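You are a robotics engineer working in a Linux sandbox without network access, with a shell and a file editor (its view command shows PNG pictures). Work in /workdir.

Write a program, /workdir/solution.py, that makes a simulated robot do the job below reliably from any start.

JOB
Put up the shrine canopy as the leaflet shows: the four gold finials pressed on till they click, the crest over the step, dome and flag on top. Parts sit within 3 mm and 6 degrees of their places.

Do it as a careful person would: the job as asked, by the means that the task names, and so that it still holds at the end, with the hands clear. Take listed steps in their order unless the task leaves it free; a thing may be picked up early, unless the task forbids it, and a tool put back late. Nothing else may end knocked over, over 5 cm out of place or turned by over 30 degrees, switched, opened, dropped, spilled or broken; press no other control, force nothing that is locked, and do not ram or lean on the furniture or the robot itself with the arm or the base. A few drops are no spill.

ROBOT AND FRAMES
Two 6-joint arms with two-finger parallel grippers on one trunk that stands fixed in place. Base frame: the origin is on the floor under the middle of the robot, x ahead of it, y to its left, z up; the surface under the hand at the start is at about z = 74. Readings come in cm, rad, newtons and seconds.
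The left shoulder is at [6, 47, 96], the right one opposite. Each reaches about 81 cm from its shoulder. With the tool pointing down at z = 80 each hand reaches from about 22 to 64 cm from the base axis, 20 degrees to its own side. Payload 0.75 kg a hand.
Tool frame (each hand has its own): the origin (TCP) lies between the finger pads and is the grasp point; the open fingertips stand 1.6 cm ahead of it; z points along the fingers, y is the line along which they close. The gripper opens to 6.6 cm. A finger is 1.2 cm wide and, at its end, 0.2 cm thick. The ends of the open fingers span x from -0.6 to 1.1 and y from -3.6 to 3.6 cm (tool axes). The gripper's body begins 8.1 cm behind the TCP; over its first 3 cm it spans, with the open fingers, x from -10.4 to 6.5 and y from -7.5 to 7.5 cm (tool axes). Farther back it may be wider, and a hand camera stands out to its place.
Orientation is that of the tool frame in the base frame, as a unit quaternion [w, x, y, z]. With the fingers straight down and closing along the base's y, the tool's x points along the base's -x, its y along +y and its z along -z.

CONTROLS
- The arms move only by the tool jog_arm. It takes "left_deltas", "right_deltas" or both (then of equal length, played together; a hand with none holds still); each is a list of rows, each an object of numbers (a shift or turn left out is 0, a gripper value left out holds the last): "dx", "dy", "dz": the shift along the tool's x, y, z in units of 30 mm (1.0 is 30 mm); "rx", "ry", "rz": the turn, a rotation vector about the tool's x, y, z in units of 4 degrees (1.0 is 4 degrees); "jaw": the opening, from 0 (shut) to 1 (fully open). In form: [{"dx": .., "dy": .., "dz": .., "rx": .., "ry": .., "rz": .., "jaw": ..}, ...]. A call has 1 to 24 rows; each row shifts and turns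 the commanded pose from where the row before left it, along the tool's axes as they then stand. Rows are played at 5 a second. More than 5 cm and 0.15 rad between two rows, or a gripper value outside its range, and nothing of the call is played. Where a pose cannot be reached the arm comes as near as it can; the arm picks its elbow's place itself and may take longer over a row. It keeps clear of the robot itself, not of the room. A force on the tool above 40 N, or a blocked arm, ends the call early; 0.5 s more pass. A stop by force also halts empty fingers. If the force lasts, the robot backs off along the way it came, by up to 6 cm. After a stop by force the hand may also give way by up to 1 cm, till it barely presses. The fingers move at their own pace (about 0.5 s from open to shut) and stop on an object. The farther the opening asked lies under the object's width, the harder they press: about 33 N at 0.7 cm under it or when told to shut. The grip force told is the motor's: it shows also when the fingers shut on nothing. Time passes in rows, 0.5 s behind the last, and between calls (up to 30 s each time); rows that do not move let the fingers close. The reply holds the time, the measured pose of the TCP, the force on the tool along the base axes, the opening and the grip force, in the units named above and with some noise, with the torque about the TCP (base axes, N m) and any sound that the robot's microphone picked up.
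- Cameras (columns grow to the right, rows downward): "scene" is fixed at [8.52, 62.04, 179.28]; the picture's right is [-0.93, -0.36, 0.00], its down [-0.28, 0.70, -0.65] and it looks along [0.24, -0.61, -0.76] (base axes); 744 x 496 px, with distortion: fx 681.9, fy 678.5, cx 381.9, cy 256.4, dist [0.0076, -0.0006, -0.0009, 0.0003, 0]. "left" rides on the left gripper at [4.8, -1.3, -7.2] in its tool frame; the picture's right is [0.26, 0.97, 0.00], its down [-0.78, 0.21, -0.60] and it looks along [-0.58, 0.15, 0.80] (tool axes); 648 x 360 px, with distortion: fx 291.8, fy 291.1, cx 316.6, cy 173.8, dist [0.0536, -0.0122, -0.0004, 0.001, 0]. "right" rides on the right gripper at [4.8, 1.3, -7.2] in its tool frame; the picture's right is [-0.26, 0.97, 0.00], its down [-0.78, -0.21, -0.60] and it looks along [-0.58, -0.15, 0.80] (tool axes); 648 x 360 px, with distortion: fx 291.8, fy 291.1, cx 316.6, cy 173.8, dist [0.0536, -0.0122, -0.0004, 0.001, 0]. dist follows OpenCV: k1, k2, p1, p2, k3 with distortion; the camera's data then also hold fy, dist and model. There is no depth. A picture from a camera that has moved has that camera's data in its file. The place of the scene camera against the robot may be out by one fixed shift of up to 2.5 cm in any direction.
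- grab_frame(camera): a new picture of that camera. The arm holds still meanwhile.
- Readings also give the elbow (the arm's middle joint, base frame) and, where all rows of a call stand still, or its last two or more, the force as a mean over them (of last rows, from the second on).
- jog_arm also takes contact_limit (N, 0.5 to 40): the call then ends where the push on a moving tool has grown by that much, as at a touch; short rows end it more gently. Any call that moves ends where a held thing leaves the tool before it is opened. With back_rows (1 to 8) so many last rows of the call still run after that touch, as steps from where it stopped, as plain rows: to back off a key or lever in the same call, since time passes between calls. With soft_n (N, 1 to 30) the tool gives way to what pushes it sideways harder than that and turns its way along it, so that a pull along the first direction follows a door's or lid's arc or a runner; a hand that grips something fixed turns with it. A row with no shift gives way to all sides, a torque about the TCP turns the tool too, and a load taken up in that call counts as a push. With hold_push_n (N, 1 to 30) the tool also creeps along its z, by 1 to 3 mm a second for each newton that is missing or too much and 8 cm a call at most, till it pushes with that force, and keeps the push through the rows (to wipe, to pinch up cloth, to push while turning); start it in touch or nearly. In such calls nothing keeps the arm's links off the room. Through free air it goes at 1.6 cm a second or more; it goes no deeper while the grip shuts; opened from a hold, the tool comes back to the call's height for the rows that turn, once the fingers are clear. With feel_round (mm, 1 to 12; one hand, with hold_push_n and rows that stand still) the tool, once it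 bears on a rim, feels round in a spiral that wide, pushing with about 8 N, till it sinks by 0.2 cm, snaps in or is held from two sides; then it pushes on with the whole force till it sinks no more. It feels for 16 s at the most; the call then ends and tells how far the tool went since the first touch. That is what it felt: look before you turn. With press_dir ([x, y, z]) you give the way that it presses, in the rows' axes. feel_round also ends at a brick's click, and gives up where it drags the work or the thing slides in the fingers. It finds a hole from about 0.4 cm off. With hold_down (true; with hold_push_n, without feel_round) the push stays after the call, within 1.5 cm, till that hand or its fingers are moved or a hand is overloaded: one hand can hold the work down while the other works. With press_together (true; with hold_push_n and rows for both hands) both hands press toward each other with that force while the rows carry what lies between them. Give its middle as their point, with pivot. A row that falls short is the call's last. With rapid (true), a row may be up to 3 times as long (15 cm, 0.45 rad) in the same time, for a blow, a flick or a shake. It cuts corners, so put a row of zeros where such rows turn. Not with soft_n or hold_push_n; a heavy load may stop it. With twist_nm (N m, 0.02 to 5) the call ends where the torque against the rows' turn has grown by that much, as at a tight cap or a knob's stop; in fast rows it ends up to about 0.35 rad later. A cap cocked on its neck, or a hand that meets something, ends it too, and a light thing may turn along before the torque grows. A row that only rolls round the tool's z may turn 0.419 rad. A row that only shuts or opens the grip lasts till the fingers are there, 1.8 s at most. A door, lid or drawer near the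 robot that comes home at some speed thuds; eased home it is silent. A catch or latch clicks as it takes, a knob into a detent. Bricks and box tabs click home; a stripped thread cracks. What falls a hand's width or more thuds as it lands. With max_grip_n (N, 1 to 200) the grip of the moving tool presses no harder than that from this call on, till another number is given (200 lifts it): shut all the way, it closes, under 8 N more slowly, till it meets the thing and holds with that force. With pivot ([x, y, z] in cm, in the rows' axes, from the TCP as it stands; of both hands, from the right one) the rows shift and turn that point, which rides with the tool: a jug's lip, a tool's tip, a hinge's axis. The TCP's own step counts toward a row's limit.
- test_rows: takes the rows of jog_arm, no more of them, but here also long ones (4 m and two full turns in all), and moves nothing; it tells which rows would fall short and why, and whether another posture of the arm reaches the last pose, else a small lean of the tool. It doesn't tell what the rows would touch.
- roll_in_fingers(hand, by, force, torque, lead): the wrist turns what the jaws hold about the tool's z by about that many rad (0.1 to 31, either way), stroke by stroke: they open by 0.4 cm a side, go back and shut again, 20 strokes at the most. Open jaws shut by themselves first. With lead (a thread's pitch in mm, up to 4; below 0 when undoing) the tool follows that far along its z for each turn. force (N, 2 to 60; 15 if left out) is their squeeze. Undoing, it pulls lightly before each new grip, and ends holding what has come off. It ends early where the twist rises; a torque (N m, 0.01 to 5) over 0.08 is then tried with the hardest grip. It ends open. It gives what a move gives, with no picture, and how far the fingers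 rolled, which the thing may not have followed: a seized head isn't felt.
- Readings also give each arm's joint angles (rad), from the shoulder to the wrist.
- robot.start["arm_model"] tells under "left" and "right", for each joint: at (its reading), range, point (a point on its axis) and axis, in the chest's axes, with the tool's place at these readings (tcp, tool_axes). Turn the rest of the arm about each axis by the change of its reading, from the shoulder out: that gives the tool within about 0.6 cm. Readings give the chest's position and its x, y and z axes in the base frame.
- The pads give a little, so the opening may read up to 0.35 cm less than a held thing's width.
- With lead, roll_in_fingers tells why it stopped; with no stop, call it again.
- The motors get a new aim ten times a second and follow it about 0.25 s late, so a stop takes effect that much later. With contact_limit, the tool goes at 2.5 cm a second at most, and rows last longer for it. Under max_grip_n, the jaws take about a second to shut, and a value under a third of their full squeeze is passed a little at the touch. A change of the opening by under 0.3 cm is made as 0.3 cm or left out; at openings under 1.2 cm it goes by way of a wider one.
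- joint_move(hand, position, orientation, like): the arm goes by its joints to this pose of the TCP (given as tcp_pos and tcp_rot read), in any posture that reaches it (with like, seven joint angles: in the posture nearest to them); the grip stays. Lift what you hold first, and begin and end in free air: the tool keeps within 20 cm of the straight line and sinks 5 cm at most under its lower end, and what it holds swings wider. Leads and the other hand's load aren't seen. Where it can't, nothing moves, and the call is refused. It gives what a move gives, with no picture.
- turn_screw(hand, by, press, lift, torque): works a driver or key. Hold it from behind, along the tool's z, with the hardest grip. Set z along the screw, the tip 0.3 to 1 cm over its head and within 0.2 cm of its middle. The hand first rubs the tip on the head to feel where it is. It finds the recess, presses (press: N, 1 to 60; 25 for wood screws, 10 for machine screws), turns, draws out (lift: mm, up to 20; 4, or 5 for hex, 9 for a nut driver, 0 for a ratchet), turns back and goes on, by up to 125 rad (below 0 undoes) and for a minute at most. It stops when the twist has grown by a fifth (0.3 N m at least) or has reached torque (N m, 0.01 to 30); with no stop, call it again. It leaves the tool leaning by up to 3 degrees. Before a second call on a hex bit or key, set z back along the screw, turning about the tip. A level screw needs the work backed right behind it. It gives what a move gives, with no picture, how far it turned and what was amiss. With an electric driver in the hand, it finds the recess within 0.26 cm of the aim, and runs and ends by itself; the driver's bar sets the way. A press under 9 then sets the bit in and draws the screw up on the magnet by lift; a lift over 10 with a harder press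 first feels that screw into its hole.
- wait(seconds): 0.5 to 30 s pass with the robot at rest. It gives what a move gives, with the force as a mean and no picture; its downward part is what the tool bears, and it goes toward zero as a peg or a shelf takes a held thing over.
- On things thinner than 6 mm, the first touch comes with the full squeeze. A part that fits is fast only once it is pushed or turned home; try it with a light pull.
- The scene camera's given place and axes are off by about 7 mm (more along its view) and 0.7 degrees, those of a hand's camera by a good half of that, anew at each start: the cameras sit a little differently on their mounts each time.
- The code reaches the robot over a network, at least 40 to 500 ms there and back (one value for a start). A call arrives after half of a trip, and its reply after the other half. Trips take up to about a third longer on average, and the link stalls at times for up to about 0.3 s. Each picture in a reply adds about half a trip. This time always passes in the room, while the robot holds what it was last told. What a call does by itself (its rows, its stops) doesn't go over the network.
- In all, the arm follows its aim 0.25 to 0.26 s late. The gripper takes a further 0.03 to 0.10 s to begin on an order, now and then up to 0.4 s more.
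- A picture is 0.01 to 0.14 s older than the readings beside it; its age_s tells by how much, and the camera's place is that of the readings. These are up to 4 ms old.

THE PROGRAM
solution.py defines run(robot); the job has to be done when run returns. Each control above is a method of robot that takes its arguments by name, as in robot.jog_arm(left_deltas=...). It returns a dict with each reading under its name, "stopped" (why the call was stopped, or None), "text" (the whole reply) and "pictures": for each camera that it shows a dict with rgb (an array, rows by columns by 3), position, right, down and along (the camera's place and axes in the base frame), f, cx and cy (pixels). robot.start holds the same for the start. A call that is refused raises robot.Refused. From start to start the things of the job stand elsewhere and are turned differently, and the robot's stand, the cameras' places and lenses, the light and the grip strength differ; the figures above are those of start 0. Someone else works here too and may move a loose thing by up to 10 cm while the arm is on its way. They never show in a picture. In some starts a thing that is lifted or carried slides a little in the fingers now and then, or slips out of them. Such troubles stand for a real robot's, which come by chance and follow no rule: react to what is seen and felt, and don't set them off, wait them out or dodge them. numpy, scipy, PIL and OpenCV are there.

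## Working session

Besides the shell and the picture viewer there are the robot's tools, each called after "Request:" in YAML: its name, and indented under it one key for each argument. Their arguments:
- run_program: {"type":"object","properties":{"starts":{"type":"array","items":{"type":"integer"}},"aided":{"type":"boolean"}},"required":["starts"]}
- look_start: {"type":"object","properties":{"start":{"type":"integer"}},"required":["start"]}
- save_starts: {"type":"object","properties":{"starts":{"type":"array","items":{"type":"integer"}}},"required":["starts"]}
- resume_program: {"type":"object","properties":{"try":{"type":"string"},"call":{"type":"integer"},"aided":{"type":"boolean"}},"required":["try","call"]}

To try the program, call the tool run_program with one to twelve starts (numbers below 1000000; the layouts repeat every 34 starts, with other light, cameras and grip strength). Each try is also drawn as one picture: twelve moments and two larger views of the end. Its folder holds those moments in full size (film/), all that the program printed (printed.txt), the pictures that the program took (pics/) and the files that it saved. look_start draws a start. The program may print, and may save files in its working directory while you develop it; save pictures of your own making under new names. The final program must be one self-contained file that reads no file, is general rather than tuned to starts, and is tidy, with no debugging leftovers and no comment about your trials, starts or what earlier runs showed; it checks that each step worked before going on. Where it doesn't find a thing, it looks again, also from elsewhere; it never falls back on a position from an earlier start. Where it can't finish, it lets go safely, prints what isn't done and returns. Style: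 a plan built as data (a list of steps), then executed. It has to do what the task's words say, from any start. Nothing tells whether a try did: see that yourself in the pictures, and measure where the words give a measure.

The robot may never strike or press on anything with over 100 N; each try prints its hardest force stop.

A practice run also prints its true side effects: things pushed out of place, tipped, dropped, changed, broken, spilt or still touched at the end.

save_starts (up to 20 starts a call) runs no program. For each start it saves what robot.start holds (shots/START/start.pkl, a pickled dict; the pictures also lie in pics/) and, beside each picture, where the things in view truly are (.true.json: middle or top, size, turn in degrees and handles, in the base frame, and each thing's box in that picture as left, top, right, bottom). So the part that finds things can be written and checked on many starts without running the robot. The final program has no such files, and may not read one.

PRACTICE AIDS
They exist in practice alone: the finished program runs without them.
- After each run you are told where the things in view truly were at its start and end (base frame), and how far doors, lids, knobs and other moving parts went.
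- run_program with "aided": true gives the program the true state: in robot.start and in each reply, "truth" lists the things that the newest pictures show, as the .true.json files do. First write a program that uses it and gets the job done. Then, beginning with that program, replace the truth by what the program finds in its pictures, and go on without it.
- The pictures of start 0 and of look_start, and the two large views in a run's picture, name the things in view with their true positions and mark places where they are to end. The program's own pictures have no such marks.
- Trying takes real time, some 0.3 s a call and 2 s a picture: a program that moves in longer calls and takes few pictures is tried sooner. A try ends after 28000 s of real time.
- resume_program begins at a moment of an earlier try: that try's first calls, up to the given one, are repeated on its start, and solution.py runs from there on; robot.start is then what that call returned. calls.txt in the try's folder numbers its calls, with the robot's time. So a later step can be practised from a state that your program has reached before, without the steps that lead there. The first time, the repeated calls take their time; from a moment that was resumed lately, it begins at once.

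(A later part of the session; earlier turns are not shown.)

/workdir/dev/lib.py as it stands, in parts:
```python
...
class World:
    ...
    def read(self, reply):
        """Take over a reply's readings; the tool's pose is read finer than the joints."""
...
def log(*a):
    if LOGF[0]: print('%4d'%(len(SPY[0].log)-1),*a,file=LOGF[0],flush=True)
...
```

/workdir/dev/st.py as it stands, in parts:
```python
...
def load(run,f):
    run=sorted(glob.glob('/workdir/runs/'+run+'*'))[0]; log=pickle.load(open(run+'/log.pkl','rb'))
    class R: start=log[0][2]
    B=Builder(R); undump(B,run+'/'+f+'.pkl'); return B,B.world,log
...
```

Request:
run_program:
  starts: [191,167,163,165,164,170,171,172,173,174]
  aided: true

```text
start 191: the program ran to its end; ended at 1234 s after 935 calls; force stops 0; side effects: none; picture: runs/047_start191/film.png
truly, at the start (base frame, cm): canopy plinth middle [46.2, -2.0, 75.4], turned -96.0 degrees; pillar middle [51.1, 34.6, 82.4], turned -90.0 degrees; pillar middle [51.1, 29.0, 82.4], turned -90.0 degrees; pillar middle [51.1, 23.4, 82.4], turned -90.0 degrees; pillar middle [51.1, 17.8, 82.4], turned -90.0 degrees; back screen middle [58.1, 26.2, 80.7], turned -90.0 degrees; side railing middle [43.6, 32.3, 77.2], turned -90.0 degrees; side railing middle [43.6, 20.3, 77.2], turned -90.0 degrees; canopy roof middle [50.6, -34.3, 77.7], turned -95.0 degrees; dome middle [41.3, -18.1, 77.1], turned -8.0 degrees; saffron flag middle [62.2, -11.9, 74.4], turned 25.0 degrees; crest middle [35.5, -39.6, 77.6], turned -95.0 degrees; gold finial middle [36.6, 34.7, 77.7], turned -90.0 degrees; gold finial middle [36.6, 29.1, 77.7], turned -90.0 degrees; gold finial middle [36.6, 23.5, 77.7], turned -90.0 degrees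; gold finial middle [36.6, 17.9, 77.7], turned -90.0 degrees
truly, at the end (base frame, cm): canopy plinth middle [34.7, 0.4, 75.4], turned -91.0 degrees; pillar middle [41.6, 7.6, 83.2], turned -137.0 degrees; pillar middle [41.3, -7.1, 83.2], turned -151.0 degrees; pillar middle [29.9, 7.9, 83.2], turned -122.0 degrees; back screen middle [41.5, 0.2, 81.5], turned -91.0 degrees; side railing middle [35.7, 7.7, 78.0], turned 179.0 degrees; canopy roof middle [35.6, 0.4, 90.7], turned -91.0 degrees; dome middle [35.6, 0.5, 94.3], turned 17.0 degrees; saffron flag middle [35.5, -0.9, 99.5], turned -93.0 degrees; crest middle [28.8, 0.7, 91.6], turned -92.0 degrees; gold finial middle [41.3, -7.1, 91.7], turned -17.0 degrees; gold finial middle [41.6, 7.6, 91.7], turned -121.0 degrees; gold finial middle [29.9, 7.9, 91.7], turned -106.0 degrees; gold finial middle [29.5, -6.9, 91.7], turned -76.0 degrees; roof board middle [45.5, -33.9, 75.0], turned -95.0 degrees; pillar board middle [47.1, 26.3, 75.3], turned -90.0 degrees
The shrine canopy is up.

start 167: the program ran to its end; ended at 1637 s after 1118 calls; force stops 0; side effects: none; picture: runs/047_start167/film.png
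truly, at the start (base frame, cm): canopy plinth middle [47.5, -14.9, 75.4], turned -87.0 degrees; pillar middle [50.7, 26.5, 82.4], turned -83.0 degrees; pillar middle [51.5, 20.9, 82.4], turned -83.0 degrees; pillar middle [52.2, 15.4, 82.4], turned -83.0 degrees; pillar middle [52.9, 9.8, 82.4], turned -83.0 degrees; back screen middle [58.8, 19.0, 80.7], turned -83.0 degrees; side railing middle [43.6, 23.1, 77.2], turned -83.0 degrees; side railing middle [45.1, 11.2, 77.2], turned -83.0 degrees; canopy roof middle [54.0, -42.6, 77.7], turned -97.0 degrees; dome middle [30.8, -22.6, 77.1], turned 126.0 degrees; saffron flag middle [27.1, -42.0, 74.4], turned 101.0 degrees; crest middle [38.8, -47.4, 77.6], turned -97.0 degrees; gold finial middle [36.4, 24.6, 77.7], turned -83.0 degrees; gold finial middle [37.1, 19.1, 77.7], turned -83.0 degrees; gold finial middle [37.8, 13.5, 77.7], turned -83.0 degrees; gold finial middle [38.5, 8.0, 77.7], turned -83.0 degrees
truly, at the end (base frame, cm): canopy plinth middle [36.5, -7.5, 75.4], turned -91.0 degrees; pillar middle [43.3, -14.9, 83.2], turned -75.0 degrees; pillar middle [43.4, -0.2, 83.2], turned -119.0 degrees; pillar middle [31.4, -14.8, 83.2], turned -30.0 degrees; pillar middle [31.7, 0.0, 83.2], turned -106.0 degrees; back screen middle [43.4, -7.6, 81.5], turned -90.0 degrees; side railing middle [37.3, -14.9, 78.0], turned 179.0 degrees; side railing middle [37.5, -0.1, 78.0], turned 0.0 degrees; canopy roof middle [37.5, -7.5, 90.7], turned -91.0 degrees; dome middle [37.5, -7.5, 94.3], turned 68.0 degrees; saffron flag middle [37.6, -8.9, 99.4], turned -89.0 degrees; crest middle [30.7, -7.3, 91.6], turned -91.0 degrees; gold finial middle [31.4, -14.8, 91.7], turned -106.0 degrees; gold finial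 middle [43.5, -0.2, 91.7], turned -122.0 degrees; gold finial middle [43.3, -14.9, 91.7], turned -120.0 degrees; gold finial middle [31.7, 0.0, 91.7], turned 45.0 degrees
get the dome out of the way: the dome is not where it was
The shrine canopy is up.

start 163: the program ran to its end; ended at 1423 s after 1038 calls; force stops 0; side effects: none; picture: runs/047_start163/film.png
truly, at the start (base frame, cm): canopy plinth middle [49.9, -25.6, 75.4], turned -91.0 degrees; pillar middle [52.6, 9.2, 82.4], turned -96.0 degrees; pillar middle [52.0, 3.7, 82.4], turned -96.0 degrees; pillar middle [51.4, -1.9, 82.4], turned -96.0 degrees; pillar middle [50.9, -7.5, 82.4], turned -96.0 degrees; back screen middle [58.7, 0.2, 80.7], turned -96.0 degrees; side railing middle [44.9, 7.6, 77.2], turned -96.0 degrees; side railing middle [43.6, -4.3, 77.2], turned -96.0 degrees; canopy roof middle [51.5, -54.4, 77.7], turned -69.0 degrees; dome middle [35.1, -29.2, 77.1], turned 110.0 degrees; saffron flag middle [32.9, -57.9, 78.1], turned 77.0 degrees; crest middle [40.3, -65.8, 77.6], turned -69.0 degrees; gold finial middle [38.2, 10.7, 77.7], turned -96.0 degrees; gold finial middle [37.6, 5.2, 77.7], turned -96.0 degrees; gold finial middle [37.0, -0.4, 77.7], turned -96.0 degrees; gold finial middle [36.4, -6.0, 77.7], turned -96.0 degrees
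truly, at the end (base frame, cm): canopy plinth middle [35.4, -22.1, 75.4], turned -91.0 degrees; pillar middle [30.5, -14.6, 83.2], turned -120.0 degrees; pillar middle [30.2, -29.4, 83.2], turned 136.0 degrees; pillar middle [42.4, -14.8, 83.2], turned -76.0 degrees; pillar middle [42.0, -29.6, 83.2], turned -78.0 degrees; back screen middle [42.2, -22.2, 81.5], turned -91.0 degrees; side railing middle [36.4, -14.7, 78.0], turned 178.0 degrees; side railing middle [36.2, -29.5, 78.0], turned 179.0 degrees; canopy roof middle [36.3, -22.0, 90.7], turned -91.0 degrees; dome middle [36.3, -22.0, 94.3], turned 113.0 degrees; saffron flag middle [36.3, -23.4, 99.4], turned -92.0 degrees; crest middle [29.5, -21.8, 91.6], turned -91.0 degrees; gold finial middle [30.5, -14.6, 91.7], turned -76.0 degrees; gold finial middle [42.4, -14.8, 91.7], turned -106.0 degrees; gold finial middle [42.0, -29.6, 91.7], turned -121.0 degrees; gold finial middle [30.2, -29.4, 91.7], turned -166.0 degrees
The shrine canopy is up.

start 165: the program ran to its end; ended at 1673 s after 1052 calls; force stops 0; side effects: none; picture: runs/047_start165/film.png
truly, at the start (base frame, cm): canopy plinth middle [55.6, -3.9, 75.4], turned -76.0 degrees; pillar middle [61.0, 33.9, 82.4], turned -90.0 degrees; pillar middle [61.0, 28.3, 82.4], turned -90.0 degrees; pillar middle [61.0, 22.7, 82.4], turned -90.0 degrees; pillar middle [61.0, 17.1, 82.4], turned -90.0 degrees; back screen middle [68.0, 25.5, 80.7], turned -90.0 degrees; side railing middle [53.5, 31.5, 77.2], turned -90.0 degrees; side railing middle [53.5, 19.5, 77.2], turned -90.0 degrees; canopy roof middle [64.5, -30.8, 77.7], turned -84.0 degrees; dome middle [39.9, -34.9, 77.1], turned -122.0 degrees;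 gold finial middle [46.5, 33.9, 77.7], turned -90.0 degrees; gold finial middle [46.5, 28.3, 77.7], turned -90.0 degrees; gold finial middle [46.5, 22.7, 77.7], turned -90.0 degrees; gold finial middle [46.5, 17.1, 77.7], turned -90.0 degrees; pillar board middle [57.0, 25.5, 75.3], turned -90.0 degrees; roof board middle [59.6, -31.3, 75.0], turned -84.0 degrees
truly, at the end (base frame, cm): canopy plinth middle [46.5, -0.2, 75.4], turned -90.0 degrees; pillar middle [53.3, 7.1, 83.2], turned -107.0 degrees; pillar middle [41.4, -7.7, 83.2], turned -135.0 degrees; pillar middle [41.5, 7.1, 83.2], turned -108.0 degrees; back screen middle [53.3, -0.2, 81.5], turned -90.0 degrees; side railing middle [47.4, -7.6, 78.0], turned -180.0 degrees; side railing middle [47.5, 7.2, 78.0], turned 180.0 degrees; canopy roof middle [47.4, -0.3, 90.7], turned -90.0 degrees; dome middle [47.4, -0.4, 94.3], turned 9.0 degrees; saffron flag middle [43.9, 47.0, 74.4], turned -39.0 degrees; gold finial middle [53.3, -7.7, 91.7], turned 47.0 degrees; gold finial middle [41.4, -7.7, 91.7], turned 6.0 degrees; gold finial middle [53.3, 7.1, 91.7], turned 91.0 degrees
flag: the place of the flag is out of reach
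flag: the place of the flag is out of reach
flag: the place of the flag is out of reach
flag: the place of the flag is out of reach
flag: the place of the flag is out of reach
flag: the place of the flag is out of reach
flag: the place of the flag is out of reach
flag: the place of the flag is out of reach
Not done: flag, point the flag, look the shrine over

start 164: the program ran to its end; ended at 1537 s after 1094 calls; force stops 0; side effects: none; picture: runs/047_start164/film.png
truly, at the start (base frame, cm): canopy plinth middle [46.1, -6.7, 75.4], turned -84.0 degrees; pillar middle [47.6, 29.0, 82.4], turned -92.0 degrees; pillar middle [47.4, 23.4, 82.4], turned -92.0 degrees; pillar middle [47.2, 17.8, 82.4], turned -92.0 degrees; pillar middle [47.1, 12.2, 82.4], turned -92.0 degrees; back screen middle [54.3, 20.4, 80.7], turned -92.0 degrees; side railing middle [40.0, 26.8, 77.2], turned -92.0 degrees; side railing middle [39.7, 14.8, 77.2], turned -92.0 degrees; canopy roof middle [48.9, -40.8, 77.7], turned -100.0 degrees; dome middle [42.4, -21.4, 77.1], turned 179.0 degrees; saffron flag middle [36.7, -13.9, 74.4], turned -2.0 degrees; crest middle [33.4, -44.8, 77.6], turned -100.0 degrees; gold finial middle [33.1, 29.4, 77.7], turned -92.0 degrees; gold finial middle [32.9, 23.8, 77.7], turned -92.0 degrees; gold finial middle [32.8, 18.2, 77.7], turned -92.0 degrees; gold finial middle [32.6, 12.6, 77.7], turned -92.0 degrees
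truly, at the end (base frame, cm): canopy plinth middle [32.3, -3.1, 75.4], turned -91.0 degrees; pillar middle [27.4, 4.5, 83.2], turned -139.0 degrees; pillar middle [38.9, -10.7, 83.2], turned -143.0 degrees; pillar middle [39.3, 4.1, 83.2], turned -121.0 degrees; pillar middle [27.1, -10.4, 83.2], turned -119.0 degrees; side railing middle [33.1, -10.5, 78.0], turned 179.0 degrees; side railing middle [33.3, 4.3, 78.0], turned 179.0 degrees; canopy roof middle [33.2, -3.1, 90.7], turned -91.0 degrees; dome middle [33.1, -3.1, 94.3], turned -176.0 degrees; saffron flag middle [33.0, -4.5, 99.4], turned -93.0 degrees; crest middle [26.4, -3.0, 91.6], turned -92.0 degrees; gold finial middle [39.3, 4.1, 91.7], turned -107.0 degrees; gold finial middle [27.1, -10.4, 91.7], turned 89.0 degrees; gold finial middle [38.9, -10.7, 91.7], turned 12.0 degrees; gold finial middle [27.4, 4.5, 91.7], turned 119.0 degrees; roof board middle [43.9, -39.9, 75.0], turned -100.0 degrees
The shrine canopy is up.

start 170: the program ran to its end; ended at 1401 s after 989 calls; force stops 0; side effects: none; picture: runs/047_start170/film.png
truly, at the start (base frame, cm): canopy plinth middle [39.4, -24.2, 75.4], turned -95.0 degrees; pillar middle [44.6, 16.5, 82.4], turned -77.0 degrees; pillar middle [45.9, 11.1, 82.4], turned -77.0 degrees; pillar middle [47.2, 5.6, 82.4], turned -77.0 degrees; pillar middle [48.5, 0.2, 82.4], turned -77.0 degrees; back screen middle [53.4, 9.9, 80.7], turned -77.0 degrees; side railing middle [37.9, 12.5, 77.2], turned -77.0 degrees; side railing middle [40.6, 0.8, 77.2], turned -77.0 degrees; canopy roof middle [49.5, -51.6, 77.7], turned -94.0 degrees; dome middle [58.7, -28.1, 77.1], turned -80.0 degrees; saffron flag middle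 [24.1, -63.6, 74.4], turned 11.0 degrees; crest middle [34.6, -57.2, 77.6], turned -94.0 degrees; gold finial middle [30.5, 13.3, 77.7], turned -77.0 degrees; gold finial middle [31.8, 7.8, 77.7], turned -77.0 degrees; gold finial middle [33.1, 2.3, 77.7], turned -77.0 degrees; gold finial middle [34.3, -3.1, 77.7], turned -77.0 degrees
truly, at the end (base frame, cm): canopy plinth middle [32.7, -18.7, 75.4], turned -91.0 degrees; pillar middle [27.7, -11.3, 83.2], turned -136.0 degrees; pillar middle [27.6, -26.1, 83.2], turned 134.0 degrees; pillar middle [39.5, -11.5, 83.2], turned -105.0 degrees; pillar middle [39.3, -26.2, 83.2], turned -45.0 degrees; back screen middle [39.5, -18.8, 81.5], turned -91.0 degrees; side railing middle [33.7, -11.3, 78.0], turned 178.0 degrees; side railing middle [33.5, -26.1, 78.0], turned 179.0 degrees; canopy roof middle [33.5, -18.8, 90.7], turned -91.0 degrees; dome middle [33.6, -18.8, 94.3], turned -48.0 degrees; saffron flag middle [33.6, -20.2, 99.4], turned -89.0 degrees; crest middle [26.8, -18.8, 91.6], turned -91.0 degrees; gold finial middle [27.7, -11.3, 91.7], turned -75.0 degrees; gold finial middle [27.6, -26.1, 91.7], turned -106.0 degrees; gold finial middle [39.3, -26.2, 91.7], turned -121.0 degrees; gold finial middle [39.5, -11.5, 91.7], turned 149.0 degrees
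The shrine canopy is up.

start 171: the program ran to its end; ended at 1619 s after 1020 calls; force stops 0; side effects: none; picture: runs/047_start171/film.png
truly, at the start (base frame, cm): canopy plinth middle [55.8, -10.7, 75.4], turned -65.0 degrees; pillar middle [55.9, 31.0, 82.4], turned -89.0 degrees; pillar middle [56.0, 25.4, 82.4], turned -89.0 degrees; pillar middle [56.1, 19.8, 82.4], turned -89.0 degrees; pillar middle [56.2, 14.2, 82.4], turned -89.0 degrees; back screen middle [63.1, 22.7, 80.7], turned -89.0 degrees; side railing middle [48.5, 28.5, 77.2], turned -89.0 degrees; side railing middle [48.6, 16.5, 77.2], turned -89.0 degrees; canopy roof middle [58.9, -38.8, 77.7], turned -84.0 degrees; dome middle [43.7, -32.3, 77.9], turned -84.0 degrees; saffron flag middle [33.1, -31.3, 74.5], turned -99.0 degrees; crest middle [45.2, -46.8, 77.6], turned -84.0 degrees; gold finial middle [41.4, 30.8, 77.7], turned -89.0 degrees; gold finial middle [41.5, 25.2, 77.7], turned -89.0 degrees; gold finial middle [41.6, 19.6, 77.7], turned -89.0 degrees; gold finial middle [41.7, 14.0, 77.7], turned -89.0 degrees
truly, at the end (base frame, cm): canopy plinth middle [41.1, -0.9, 75.4], turned -92.0 degrees; pillar middle [48.1, 6.2, 83.2], turned -120.0 degrees; pillar middle [35.9, -8.2, 83.2], turned -120.0 degrees; pillar middle [36.4, 6.6, 83.2], turned -106.0 degrees; pillar middle [47.7, -8.6, 83.2], turned -137.0 degrees; back screen middle [47.9, -1.2, 81.5], turned -92.0 degrees; side railing middle [41.8, -8.3, 78.0], turned -1.0 degrees; side railing middle [42.2, 6.5, 78.0], turned 178.0 degrees; canopy roof middle [42.0, -1.0, 90.7], turned -92.0 degrees; dome middle [42.0, -1.0, 94.3], turned -51.0 degrees; saffron flag middle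 [42.0, -2.4, 99.4], turned -91.0 degrees; crest middle [35.2, -0.9, 91.6], turned -91.0 degrees; gold finial middle [47.7, -8.6, 91.7], turned 44.0 degrees; gold finial middle [36.4, 6.5, 91.7], turned -107.0 degrees; gold finial middle [48.1, 6.2, 91.7], turned -77.0 degrees; gold finial middle [35.9, -8.2, 91.7], turned -46.0 degrees
The shrine canopy is up.

start 172: the program ran to its end; ended at 1795 s after 1203 calls; force stops 0; side effects: none; picture: runs/047_start172/film.png
truly, at the start (base frame, cm): canopy plinth middle [50.5, -2.7, 75.4], turned -93.0 degrees; pillar middle [56.8, 34.5, 82.4], turned -92.0 degrees; pillar middle [56.5, 28.9, 82.4], turned -92.0 degrees; pillar middle [56.3, 23.3, 82.4], turned -92.0 degrees; pillar middle [56.1, 17.7, 82.4], turned -92.0 degrees; back screen middle [63.4, 25.8, 80.7], turned -92.0 degrees; side railing middle [49.2, 32.4, 77.2], turned -92.0 degrees; side railing middle [48.7, 20.5, 77.2], turned -92.0 degrees; canopy roof middle [58.5, -33.1, 77.7], turned -98.0 degrees; dome middle [31.9, -24.7, 76.5], turned -171.0 degrees; saffron flag middle [34.3, -11.2, 74.4], turned -55.0 degrees; crest middle [43.2, -37.6, 77.6], turned -98.0 degrees; gold finial middle [41.8, 24.0, 77.7], turned -92.0 degrees; gold finial middle [41.6, 18.4, 77.7], turned -92.0 degrees; roof board middle [53.5, -32.4, 75.0], turned -98.0 degrees
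truly, at the end (base frame, cm): canopy plinth middle [41.3, 0.1, 75.4], turned -91.0 degrees; pillar middle [48.2, 7.3, 83.2], turned -122.0 degrees; pillar middle [36.1, -7.3, 83.2], turned -136.0 degrees; pillar middle [47.9, -7.5, 83.2], turned -137.0 degrees; back screen middle [48.1, 0.0, 81.5], turned -91.0 degrees; side railing middle [42.0, -7.3, 78.0], turned -1.0 degrees; side railing middle [42.3, 7.4, 78.0], turned 179.0 degrees; canopy roof middle [42.1, 0.0, 90.7], turned -91.0 degrees; dome middle [42.1, -0.1, 94.3], turned -9.0 degrees; saffron flag middle [42.1, -1.5, 99.4], turned -89.0 degrees; gold finial middle [47.9, -7.5, 91.7], turned 46.0 degrees; gold finial middle [36.1, -7.3, 91.7], turned -17.0 degrees; gold finial middle [48.2, 7.3, 91.7], turned -92.0 degrees
back screen: the plinth is not where it was
The shrine canopy is up.

start 173: the program ran to its end; ended at 1470 s after 1067 calls; force stops 0; side effects: none; picture: runs/047_start173/film.png
truly, at the start (base frame, cm): canopy plinth middle [56.3, -21.6, 75.4], turned -80.0 degrees; pillar middle [55.8, 17.8, 82.4], turned -87.0 degrees; pillar middle [56.0, 12.3, 82.4], turned -87.0 degrees; pillar middle [56.3, 6.7, 82.4], turned -87.0 degrees; pillar middle [56.6, 1.1, 82.4], turned -87.0 degrees; back screen middle [63.2, 9.8, 80.7], turned -87.0 degrees; side railing middle [48.4, 15.1, 77.2], turned -87.0 degrees; side railing middle [49.0, 3.1, 77.2], turned -87.0 degrees; canopy roof middle [57.5, -49.1, 77.7], turned -90.0 degrees; dome middle [35.0, -44.7, 77.1], turned -135.0 degrees; saffron flag middle [39.7, -12.7, 74.4], turned 99.0 degrees; crest middle [43.1, -55.7, 77.6], turned -90.0 degrees; gold finial middle [41.3, 17.1, 77.7],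 turned -87.0 degrees; gold finial middle [41.6, 11.5, 77.7], turned -87.0 degrees; gold finial middle [41.9, 5.9, 77.7], turned -87.0 degrees; gold finial middle [42.1, 0.3, 77.7], turned -87.0 degrees
truly, at the end (base frame, cm): canopy plinth middle [40.4, -14.7, 75.4], turned -90.0 degrees; pillar middle [35.3, -22.1, 83.2], turned -127.0 degrees; pillar middle [47.2, -7.4, 83.2], turned -150.0 degrees; pillar middle [35.4, -7.4, 83.2], turned -105.0 degrees; pillar middle [47.1, -22.1, 83.2], turned 164.0 degrees; back screen middle [47.1, -14.8, 81.5], turned -90.0 degrees; side railing middle [41.3, -22.1, 78.0], turned 180.0 degrees; side railing middle [41.3, -7.4, 78.0], turned 180.0 degrees; canopy roof middle [41.2, -14.8, 90.7], turned -90.0 degrees; dome middle [41.3, -14.8, 94.3], turned -101.0 degrees; saffron flag middle [51.6, 33.4, 74.4], turned -74.0 degrees; crest middle [34.4, -14.9, 91.6], turned -90.0 degrees; gold finial middle [47.2, -7.4, 91.7], turned 167.0 degrees; gold finial middle [35.3, -22.1, 91.7], turned 75.0 degrees; gold finial middle [47.1, -22.1, 91.7], turned -75.0 degrees; gold finial middle [35.4, -7.4, 91.7], turned -75.0 degrees
front right pillar: no free way for the right arm
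front right pillar: no free way for the right arm
front right finial: the right arm cannot follow a straight line there
flag: the place of the flag is out of reach
flag: the place of the flag is out of reach
flag: the place of the flag is out of reach
flag: the place of the flag is out of reach
flag: the place of the flag is out of reach
flag: the place of the flag is out of reach
flag: the place of the flag is out of reach
flag: the place of the flag is out of reach
Not done: flag, point the flag, look the shrine over

start 174: the program ran to its end; ended at 1649 s after 1059 calls; force stops 0; side effects: none; picture: runs/047_start174/film.png
truly, at the start (base frame, cm): canopy plinth middle [55.7, -0.9, 75.4], turned -102.0 degrees; pillar middle [54.2, 36.3, 82.4], turned -77.0 degrees; pillar middle [55.4, 30.8, 82.4], turned -77.0 degrees; pillar middle [56.6, 25.4, 82.4], turned -77.0 degrees; pillar middle [57.8, 19.9, 82.4], turned -77.0 degrees; back screen middle [62.8, 29.6, 80.7], turned -77.0 degrees; side railing middle [47.4, 32.3, 77.2], turned -77.0 degrees; side railing middle [50.0, 20.6, 77.2], turned -77.0 degrees; canopy roof middle [55.9, -33.6, 77.7], turned -95.0 degrees; dome middle [38.8, -7.0, 77.1], turned -20.0 degrees; saffron flag middle [71.5, -16.0, 74.4], turned 82.0 degrees; crest middle [41.0, -39.0, 77.6], turned -95.0 degrees; gold finial middle [40.0, 33.2, 77.7], turned -77.0 degrees; gold finial middle [41.2, 27.7, 77.7], turned -77.0 degrees; gold finial middle [42.5, 22.2, 77.7], turned -77.0 degrees; gold finial middle [43.7, 16.8, 77.7], turned -77.0 degrees
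truly, at the end (base frame, cm): canopy plinth middle [39.9, 0.5, 75.4], turned -91.0 degrees; pillar middle [46.8, 7.8, 83.2], turned -119.0 degrees; pillar middle [34.8, -6.9, 83.2], turned -106.0 degrees; pillar middle [35.0, 8.0, 83.2], turned -121.0 degrees; back screen middle [46.7, 0.5, 81.5], turned -91.0 degrees; side railing middle [40.7, -6.9, 78.0], turned -1.0 degrees; side railing middle [40.9, 7.9, 78.0], turned 179.0 degrees; canopy roof middle [40.7, 0.4, 90.7], turned -91.0 degrees; dome middle [40.8, 0.4, 94.3], turned -25.0 degrees; saffron flag middle [40.9, -1.0, 99.4], turned -89.0 degrees; crest middle [33.9, 0.5, 91.6], turned -91.0 degrees; gold finial middle [46.6, -7.0, 91.7], turned 75.0 degrees; gold finial middle [34.8, -6.9, 91.7], turned 75.0 degrees; gold finial middle [46.8, 7.8, 91.7], turned -105.0 degrees; gold finial middle [35.0, 7.9, 91.7], turned -77.0 degrees; roof board middle [51.0, -33.1, 75.0], turned -95.0 degrees
The shrine canopy is up.
```

```bash
cd /workdir; python3 dev/sum.py 047 | cut -c1-200; grep -h "seen down" runs/047_*/log.txt | cut -c1-150; grep "point flag" runs/047_*/log.txt | cut -c1-120
```

```text
## 047_start163 1038 END t 1422.5 cpu 221 MB 210 bad,flagyaw ([], -1.0)
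    856 TEXT jog_arm stopped in row 2 (right hand): the held thing left the tool; the commanded pose is now the measured one @ see that the finials are still down
## 047_start164 1094 END t 1537.1 cpu 246 MB 214 bad,flagyaw ([], -2.0)
## 047_start165 1052 END t 1672.5 cpu 192 MB 199 bad,flagyaw (['crest?', 'flag[-48.6  -3.5 -25. ]'], 51.0)
    711 TEXT jog_arm heard: pop @ front right finial
   1028 the place of the flag is out of reach | new seat _twisted __init__ @ flag
## 047_start167 1118 END t 1636.7 cpu 243 MB 207 bad,flagyaw ([], 2.0)
     93 the dome is not where it was | clear_way stow_dome bring fetch take new pick lay_hold grip @ get the dome out of the way
## 047_start170 989 END t 1401.2 cpu 240 MB 203 bad,flagyaw ([], 2.0)
## 047_start171 1020 END t 1619.0 cpu 242 MB 207 bad,flagyaw ([], 1.0)
## 047_start172 1203 END t 1794.8 cpu 282 MB 218 bad,flagyaw ([], 2.0)
    186 the plinth is not where it was | new seat run approach watch measure _ins insist @ back screen
## 047_start173 1067 END t 1470.3 cpu 197 MB 217 bad,flagyaw (['flag[-49.4  10.3 -25. ]'], 16.0)
    532 no free way for the right arm | new seat run approach travel path @ front right pillar
    763 the right arm cannot follow a straight line there | new seat back_off new glide @ front right finial
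   1041 the place of the flag is out of reach | new seat _twisted __init__ @ flag
## 047_start174 1059 END t 1648.6 cpu 255 MB 206 bad,flagyaw ([], 2.0)
## 047_start191 935 END t 1234.1 cpu 222 MB 203 bad,flagyaw ([], -2.0)
 840    seen down True [ 0.09 -0.06  0.03  0.36  0.33 -0.  ] 54/55 [([30.5, -14.6, 91.7], 0)]
 846    seen down True [0.02 0.02 0.03 0.4  0.52 0.  ] 53/53 [([42.4, -14.8, 91.7], 0)]
 871    seen down False [-0.01  0.02  0.08  0.16  0.2   0.  ] 42/48 [([42.4, -14.8, 91.7], 0)]
 896    seen down True [ 0.02 -0.    0.03 -0.23  0.03  0.  ] 45/48 [([42.4, -14.8, 91.7], 0)]
 903    seen down True [-0.04 -0.03  0.08  0.35 -0.11  0.  ] 44/46 [([42.0, -29.6, 91.7], 0)]
 909    seen down True [ 0.07 -0.05  0.03 -0.06  0.37  0.  ] 40/41 [([30.2, -29.4, 91.7], 0)]
 951    seen down True [ 0.02  0.03 -0.04  0.19  0.38  0.  ] 55/59 [([39.3, 4.1, 91.7], 0)]
 960    seen down True [ 0.09 -0.02  0.05 -0.82 -0.59 -0.  ] 57/60 [([27.1, -10.4, 91.7], 0)]
 967    seen down True [ 0.03 -0.05  0.05 -0.86  0.17 -0.  ] 53/56 [([38.9, -10.7, 91.7], 0)]
 976    seen down True [-0.05 -0.08  0.03 -0.18 -0.58 -0.  ] 55/57 [([27.4, 4.5, 91.7], 0)]
 886    seen down True [-0.05 -0.02  0.05  0.67 -0.19 -0.  ] 61/64 [([53.3, -7.7, 91.7], 0)]
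 892    seen down False [-0.1  -0.01  0.1   0.21 -0.53  0.  ] 53/55 [([41.4, -7.6, 91.8], 0)]
 917    seen down True [-0.08 -0.04  0.03 -1.    0.36 -0.  ] 68/70 [([53.3, 7.1, 91.7], 0)]
 940    seen down True [-0.06 -0.04  0.04 -0.65  0.59 -0.  ] 66/72 [([53.3, 7.1, 91.7], 0)]
 947    seen down True [-0.07  0.01 -0.01 -0.69  0.52  0.  ] 51/58 [([41.5, 7.1, 91.7], 0)]
 960    seen down True [ 0.12 -0.05  0.08 -0.45  0.06  0.  ] 57/58 [([31.4, -14.8, 91.7], 0)]
 968    seen down True [ 0.   -0.08 -0.01  0.11  0.15  0.  ] 42/50 [([43.4, -0.2, 91.7], 0)]
 975    seen down True [ 0.01 -0.01  0.01 -0.94 -0.97  0.  ] 52/56 [([43.3, -14.9, 91.7], 0)]
 982    seen down True [ 0.1  -0.11  0.02 -0.5   0.02 -0.  ] 61/61 [([31.6, 0.0, 91.7], 0)]
 831    seen down True [-0.08 -0.09  0.02 -0.99 -0.07 -0.  ] 52/52 [([27.7, -11.3, 91.7], 0)]
 837    seen down True [-0.08 -0.06  0.08 -0.92  0.25  0.  ] 55/55 [([27.5, -26.1, 91.7], 0)]
 843    seen down True [-0.1  -0.04  0.03 -0.48  0.23  0.  ] 45/52 [([39.3, -26.2, 91.7], 0)]
 850    seen down True [-0.06 -0.06  0.03 -0.68  0.38  0.  ] 60/62 [([39.5, -11.5, 91.7], 0)]
 820    seen down True [-0.   -0.04  0.05 -0.5  -0.18 -0.  ] 58/59 [([47.7, -8.6, 91.7], 0)]
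 828    seen down True [ 0.   -0.03  0.01 -1.17  0.12  0.  ] 52/58 [([36.3, 6.5, 91.7], 0)]
 851    seen down True [ 0.01 -0.03  0.03 -1.08  0.43  0.  ] 53/56 [([36.4, 6.5, 91.7], 0)]
 857    seen down True [ 0.02 -0.03 -0.01 -0.77  0.43 -0.  ] 50/54 [([48.1, 6.2, 91.7], 0)]
 865    seen down True [ 0.01 -0.01  0.01 -0.99 -0.69  0.  ] 48/51 [([36.0, -8.2, 91.7], 0)]
1009    seen down True [-0.04  0.    0.06 -0.01 -0.7  -0.  ] 53/59 [([47.9, -7.5, 91.7], 0)]
1016    seen down True [-0.03  0.08 -0.05 -1.35 -0.38 -0.  ] 61/64 [([36.1, -7.3, 91.7], 0)]
1024    seen down True [-0.07  0.05  0.01 -1.39  0.22  0.  ] 49/53 [([36.4, 7.5, 91.7], 0)]
1030    seen down True [-0.03  0.02 -0.01 -1.14  0.26  0.  ] 58/60 [([48.2, 7.3, 91.7], 0)]
 926    seen down True [ 0.05 -0.03  0.04 -0.77 -1.1   0.  ] 58/62 [([47.2, -7.4, 91.7], 0)]
 932    seen down True [-0.02  0.01  0.07  0.84  0.08  0.  ] 38/46 [([35.3, -22.2, 91.7], 0)]
 938    seen down True [-0.08 -0.06  0.04 -0.7  -0.15 -0.  ] 73/81 [([47.1, -22.1, 91.7], 0)]
 960    seen down True [-0.08 -0.08  0.03 -0.62 -0.29 -0.  ] 79/83 [([47.1, -22.1, 91.7], 0)]
 967    seen down True [ 0.04  0.01  0.04  0.23 -0.45 -0.  ] 72/75 [([35.4, -7.4, 91.7], 0)]
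 896    seen down True [-0.02 -0.01  0.04 -0.22  0.05  0.  ] 69/70 [([46.6, -7.0, 91.7], 0)]
 902    seen down True [-0.05 -0.03  0.04 -0.83  0.    0.  ] 77/79 [([34.8, -6.9, 91.7], 0)]
 911    seen down True [-0.07  0.09  0.01 -0.72  0.45  0.  ] 52/54 [([46.8, 7.8, 91.7], 0)]
 918    seen down True [-0.05  0.06  0.05  0.02  0.34  0.  ] 56/57 [([35.0, 7.9, 91.7], 0)]
 780    seen down True [ 0.04  0.03  0.01 -0.76 -0.27  0.  ] 54/56 [([41.3, -7.1, 91.7], 0)]
 789    seen down True [ 0.07 -0.08 -0.14 -1.44  0.4  -0.  ] 49/51 [([41.6, 7.6, 91.7], 0)]
 796    seen down True [ 0.1  -0.03 -0.03 -0.78  0.25 -0.  ] 53/59 [([29.9, 7.9, 91.7], 0)]
 805    seen down True [ 0.14 -0.    0.01 -0.65 -1.    0.  ] 56/62 [([29.5, -6.9, 91.7], 0)]
```

```bash
cd /workdir && awk '$1>=690 && $1<=720 || $1>=884 && $1<=920' runs/047_start165/log.txt | cut -c1-220; python3 - <<'E'
import glob,pickle,collections
c=collections.Counter()
for r in sorted(glob.glob('runs/0[34]*')):
    try: P=pickle.load(open(r+'/log.pkl','rb'))
    except Exception: continue
    ev=[(k,rep['heard']) for k,(_,_,rep) in enumerate(P) if rep.get('heard')]
    for k,h in ev: c[str(h)]+=1
    if any('pop' in str(h) for k,h in ev): print(r,ev)
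print(c)
E
```

```text
 694    tip [-0.08  0.05  2.79] rot [0.76 0.27 0.54] [-4.9, 7.7, 0.9] 56/72 25/35 127/140 140/177 [([41.4, -7.6, 95.5], 0)]
 697    tip [-0.08 -0.16  1.03] rot [-0.02 -0.03  0.22] [9.7, -14.8, 2.8] 57/73 12/23 65/84 127/157 [([41.4, -7.8, 93.7], 0)]
 703    tip [ 0.05 -0.02 -0.34] rot [-0.16  0.16  0.65] [6.2, -7.1, 4.3] 56/72 16/30 28/58 119/149 [([41.5, -7.6, 92.4], 1)]
 706    tip [ 0.06 -0.08 -0.88] rot [-0.28 -0.37  0.23] [5.3, -7.4, 6.5] 54/71 24/32 29/54 108/140 [([41.5, -7.7, 91.8], 1)]
 707       press 13  [-0.05  0.02 -0.01  0.05  0.01 -0.02] [-7.6, 11.4, 10.3] 1.93 [([41.5, -7.6, 91.8], 1)]
 708       press 17  [ 0.02  0.   -0.07 -0.05  0.11  0.14] [-2.9, 4.3, 12.3] 1.93 [([41.4, -7.6, 91.8], 1)]
 709       press 21  [-0.04  0.01  0.01 -0.03 -0.13  0.05] [-4.0, 6.3, 19.9] 1.93 [([41.4, -7.6, 91.8], 1)]
 710 TEXT jog_arm heard: snap
 710       press 25 heard: snap [-0.    0.03  0.06 -0.09 -0.06  0.54] [1.5, -2.8, 27.0] 1.93 [([41.4, -7.6, 91.8], 0)]
 711 TEXT jog_arm heard: pop
 715    seated [ 0.07 -0.04  0.1  -0.08 -0.21  0.  ] 81/90 41/65 [([41.5, -7.6, 91.8], 0)]
 715 == press the front right finial home t 1099.3 cpu 136
 715 == back left finial t 1099.3 cpu 136
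 715 finial left 293 30.0 [0.09 0.34 1.96]
 886    confirm finial True 61/64 [52.74 -7.29 90.12] rel [ 7.35  5.88  1.05  0.67 -0.19 -0.04]
 886    seen down True [-0.05 -0.02  0.05  0.67 -0.19 -0.  ] 61/64 [([53.3, -7.7, 91.7], 0)]
 892    confirm finial True 53/55 [40.94 -7.25 90.14] rel [ 7.3  -5.91  1.1   0.21 -0.53  0.08]
 892    seen down False [-0.1  -0.01  0.1   0.21 -0.53  0.  ] 53/55 [([41.4, -7.6, 91.8], 0)]
 892    best hand finial ('right', np.int64(90))
 897       close 5.0 True [-0.11  0.02 -0.09] [14.1, 17.5, 4.6]
 900       close 2.0 True [ 0.11  0.07 -0.1 ] [-13.9, -13.7, -4.1]
 902       close 0 True [ 0.09 -0.04 -0.07] [0.7, 1.1, 4.2]
 904       press 13  [-0.03 -0.03 -0.11 -0.03 -0.22  0.02] [3.0, 4.1, 11.6] 1.57 [([41.4, -7.7, 91.8], 0)]
 905 TEXT jog_arm heard: snap
 905       press 17 heard: snap [ 0.01 -0.04  0.14  0.03  0.13  0.01] [5.5, 5.3, 20.2] 1.68 [([41.4, -7.7, 91.7], 0)]
 917    confirm finial True 68/70 [52.69  7.53 90.09] rel [-7.48  5.86  1.03 -1.    0.36 -0.17]
 917    seen down True [-0.08 -0.04  0.03 -1.    0.36 -0.  ] 68/70 [([53.3, 7.1, 91.7], 0)]
 917    best hand finial ('left', np.int64(34))
runs/047_start165 [(662, 'snap'), (710, 'snap'), (711, 'pop'), (754, 'snap'), (802, 'snap'), (905, 'snap')]
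Counter({'snap': 477, 'thud': 2, 'thud, thud': 1, 'pop': 1})
```

```bash
cd /workdir && for s in 163 171; do sed -n '/== flag/,$p' runs/047_start$s/log.txt | grep -v close | cut -c1-200 | tail -22; done; python3 - <<'E'
import glob,pickle,collections
c=collections.Counter(); n=collections.Counter()
for r in sorted(glob.glob('runs/0[34]*')):
    try: P=pickle.load(open(r+'/log.pkl','rb'))
    except Exception: continue
    for name,_,rep in P:
        if rep.get('heard'): c[name]+=1
    if 'is up' in open(r+'/printed.txt').read(): n[sum('snap' in str(rep.get('heard')) for _,_,rep in P)]+=1
print(c,n)
E
```

```text
 946 == flag t 1277.3 cpu 183
 946 flag right 317 0.0 [0.  0.  4.9]
 971    tip [-0.09  0.21  3.03] rot [ 0.73 -0.1   0.04] [-4.0, -3.3, -0.8] 28/35 43/61 73/78 32/34 [([36.7, -23.3, 103.8], 2)]
 974    tip [-0.12 -0.    1.2 ] rot [0.28 0.2  0.52] [3.0, 4.1, 5.6] 25/35 39/61 68/72 25/31 [([36.6, -23.3, 102.0], 1)]
 979    tip [-0.05  0.04 -0.25] rot [0.57 0.63 1.01] [6.6, 5.9, 2.6] 26/36 38/51 62/69 22/27 [([36.7, -23.3, 100.5], 1)]
 982    tip [-0.    0.04 -0.53] rot [0.56 0.46 1.23] [10.7, 9.4, 4.3] 27/36 36/47 60/63 22/27 [([36.7, -23.3, 100.3], 1)]
 985    tip [-0.02  0.03 -1.36] rot [0.07 0.76 1.01] [-1.0, -1.1, 6.5] 27/35 33/37 60/61 27/31 [([36.7, -23.3, 99.5], 1)]
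1001    confirm flag True 39/54 [ 36.55 -22.03  97.57] rel [ 0.01  0.    5.02 -0.57  0.19 12.96]
1001    seated [ 0.01  0.    0.02 -0.57  0.19 12.96] 39/54 [([36.7, -23.3, 99.4], 0)]
1001 == point the flag t 1344.6 cpu 198
1001    best hand flag ('right', np.int64(144))
1023    confirm flag True 45/56 [ 36.43 -22.04  97.52] rel [ 0.01 -0.1   4.97 -0.82 -0.17  0.91]
1023 == look the shrine over t 1383.3 cpu 211
1030    insist [('plinth', '228/279', array([ 36.49, -22.12,  73.98,   0.2 ,  -0.16, -90.33])), ('roof', '228/279', array([-0.11,  0.07, 15.03, -0.07, -0.07, -0.36])), ('crest', '0/0', array([-0.03, -
1036    insist [('plinth', '296/343', array([ 36.49, -22.12,  73.98,   0.2 ,  -0.16, -90.32])), ('roof', '296/343', array([-0.11,  0.07, 15.03, -0.07, -0.07, -0.36])), ('crest', '34/39', array([-0.03,
1038 END t 1422.5 cpu 221 MB 210
 907 == flag t 1412.5 cpu 203
 907 flag right 719 105.0 [0.   1.35 0.59]
 943    hand_over right flag True 55/69 15/20
 955    tip [-0.2  -0.09  2.62] rot [0.6  1.51 2.05] [7.8, -7.7, -0.9] 15/21 43/66 0/0 83/94 [([42.0, -2.4, 103.7], 1)]
 958    tip [0.17 0.01 1.22] rot [-0.07 -0.49  0.31] [-0.9, 0.2, 2.9] 15/17 39/53 0/0 82/90 [([42.2, -2.6, 102.3], 3)]
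 962    tip [ 0.2   0.05 -0.15] rot [-0.37 -2.64  0.79] [10.9, -8.5, 7.5] 14/18 33/42 0/0 76/81 [([42.2, -2.5, 100.9], 3)]
 966    tip [-0.    0.05  1.09] rot [0.05 0.11 0.14] [-12.6, 12.1, -5.1] 13/18 52/56 0/0 76/87 [([42.2, -2.5, 102.1], 1)]
 970    tip [ 0.03 -0.01 -0.63] rot [-0.13 -0.79  0.96] [3.4, -1.3, 5.4] 14/20 30/38 0/0 76/79 [([42.1, -2.4, 100.2], 1)]
 973    tip [-0.09  0.01 -1.45] rot [ 0.34  0.88 -0.31] [-6.6, 7.3, -0.7] 13/20 29/35 0/0 63/65 [([42.1, -2.4, 99.4], 1)]
 986    confirm flag True 53/64 [41.58 -1.05 97.49] rel [ 0.02 -0.01  4.97 -0.56 -0.39  6.44]
 986    seated [ 0.02 -0.01 -0.03 -0.56 -0.39  6.44] 53/64 [([42.1, -2.4, 99.4], 0)]
 986 == point the flag t 1538.2 cpu 222
 986    best hand flag ('right', np.int64(145))
1007    confirm flag True 60/63 [41.71 -1.03 97.51] rel [ 0.01  0.1   4.98  0.2  -0.33 -0.69]
1007 == look the shrine over t 1586.7 cpu 233
1013    insist [('plinth', '260/298', array([ 41.7 ,  -0.98,  74.  ,   0.23,  -0.19, -91.45])), ('roof', '260/298', array([-0.  ,  0.04, 15.05, -0.18, -0.08,  0.37])), ('crest', '13/14', array([ 0.06,
1018    insist [('plinth', '335/369', array([ 41.71,  -0.98,  74.01,   0.23,  -0.19, -91.45])), ('roof', '334/368', array([-0.  ,  0.04, 15.05, -0.18, -0.08,  0.37])), ('crest', '9/9', array([ 0.06, -
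1020 END t 1619.0 cpu 242 MB 207
Counter({'jog_arm': 478, 'joint_move': 2, 'wait': 1}) Counter({4: 115})
```

```bash
cd /workdir && awk '$1>=515 && $1<=560 || $1>=745 && $1<=775' runs/047_start173/log.txt | cut -c1-200; awk '$1>=165 && $1<=205' runs/047_start172/log.txt | cut -c1-200; awk '$1>=80 && $1<=110' runs/047_start167/log.txt | cut -c1-200
```

```text
 521       close 5.0 True [-0.04 -0.   -0.  ] [-4.8, -8.5, 6.4]
 522       close 2.0 True [-0.03  0.02  0.1 ] [-7.0, -11.1, 4.7]
 524       close 0 True [0.06 0.03 0.08] [-7.2, -13.3, 3.9]
 529    hand_over left pillar True 59/68 42/69
 532 !! TROUBLE no free way for the right arm | fit bring new seat run approach travel path
 532 !! TROUBLE no free way for the right arm | fit bring new seat run approach travel path
 535 REFUSED joint_move it found no way there; nothing moved
 548    tip [ 1.39 -1.47  2.9 ] rot [-0.55 -0.18  0.25] [-0.9, -0.7, 3.1] 52/67 131/150 131/149 176/220 [([33.4, -22.5, 87.5], 1)]
 552    tip [ 0.05 -0.09  1.14] rot [-0.27  0.15  0.37] [-9.3, -3.0, 4.7] 51/66 119/141 153/190 154/201 [([35.2, -22.1, 85.7], 0)]
 558    tip [ 0.01 -0.02 -0.51] rot [-0.21  0.09  0.55] [3.7, 1.3, 2.7] 50/66 112/130 126/164 143/188 [([35.3, -22.1, 84.1], 0)]
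 747    tip [-0.25  1.06  2.91] rot [-1.68  0.12 -0.  ] [-0.2, 0.9, 2.0] 24/24 53/57 2/3 189/209 [([34.2, -22.0, 95.6], 2)]
 751    tip [-0.03 -0.15  1.29] rot [-0.83  0.12 -0.21] [3.4, 1.8, 5.2] 26/28 46/50 20/28 162/185 [([35.4, -22.2, 94.0], 1)]
 757    tip [ 0.05 -0.06 -0.42] rot [-1.88 -0.3  -0.53] [3.3, 2.8, 4.4] 27/28 45/54 26/36 114/133 [([35.3, -22.1, 92.2], 1)]
 760    tip [ 0.02  0.02 -0.81] rot [-0.25  0.13  0.01] [-13.8, -9.8, 1.9] 30/32 45/53 24/34 98/125 [([35.3, -22.1, 91.9], 1)]
 761 TEXT jog_arm heard: snap
 761       press 13 heard: snap [-0.    0.02 -0.07 -0.2   0.04 -0.1 ] [1.5, 1.4, 19.2] 1.94 [([35.3, -22.1, 91.7], 2)]
 763 !! TROUBLE the right arm cannot follow a straight line there | fit bring new seat back_off new glide
 763 == press the front right finial home t 1072.1 cpu 152
 763 == back left finial t 1072.1 cpu 152
 763 finial left 175 45.0 [ 0.43 -0.25  1.84]
 774       close 5.0 True [ 0.03  0.05 -0.16] [-4.6, 12.4, 2.3]
 775       close 2.0 True [ 0.09 -0.09  0.12] [0.4, -4.7, 2.9]
 166       close 5.0 True [ 0.04 -0.06 -0.01] [-22.2, 2.7, -0.7]
 167       close 2.0 True [-0.04 -0.03 -0.04] [5.8, -0.2, 4.5]
 171       close 0 True [-0.03 -0.05 -0.15] [-5.8, 0.1, 1.1]
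 186    tip [-1.15 -1.38  2.38] rot [-0.72  4.91  0.3 ] [-2.8, 1.4, 1.1] 12/21 75/79 69/69 14/100 [([46.6, 0.8, 85.8], 5)]
 186 !! TROUBLE the plinth is not where it was | fit bring new seat run approach watch measure _ins insist
 196    confirm plinth True 188/267 [42.21 -0.17 74.03] rel None
  82    confirm roof True 190/194 [ 53.4  -43.17  76.02] rel None
  82 dome right 20 0.0 [0. 0. 6.]
  87       close 5.0 True [0.13 0.05 0.02] [8.9, 8.1, -2.3]
  88       close 2.0 True [0.07 0.06 0.07] [3.2, 1.2, 6.0]
  91       close 0 True [-0.    0.02 -0.06] [2.6, 1.4, 5.2]
  93 !! TROUBLE the dome is not where it was | clear_way stow_dome bring fetch take new pick lay_hold grip
  98    relocated dome [85 89] [ 34.03 -13.32  75.48] 36.598372621977205
 104    confirm dome True 102/102 [ 33.99 -13.34  75.5 ] rel None
 110    confirm roof True 176/193 [ 53.35 -43.17  76.02] rel None
 110 dome right 99 30.0 [-0.16  0.6   5.83]
```

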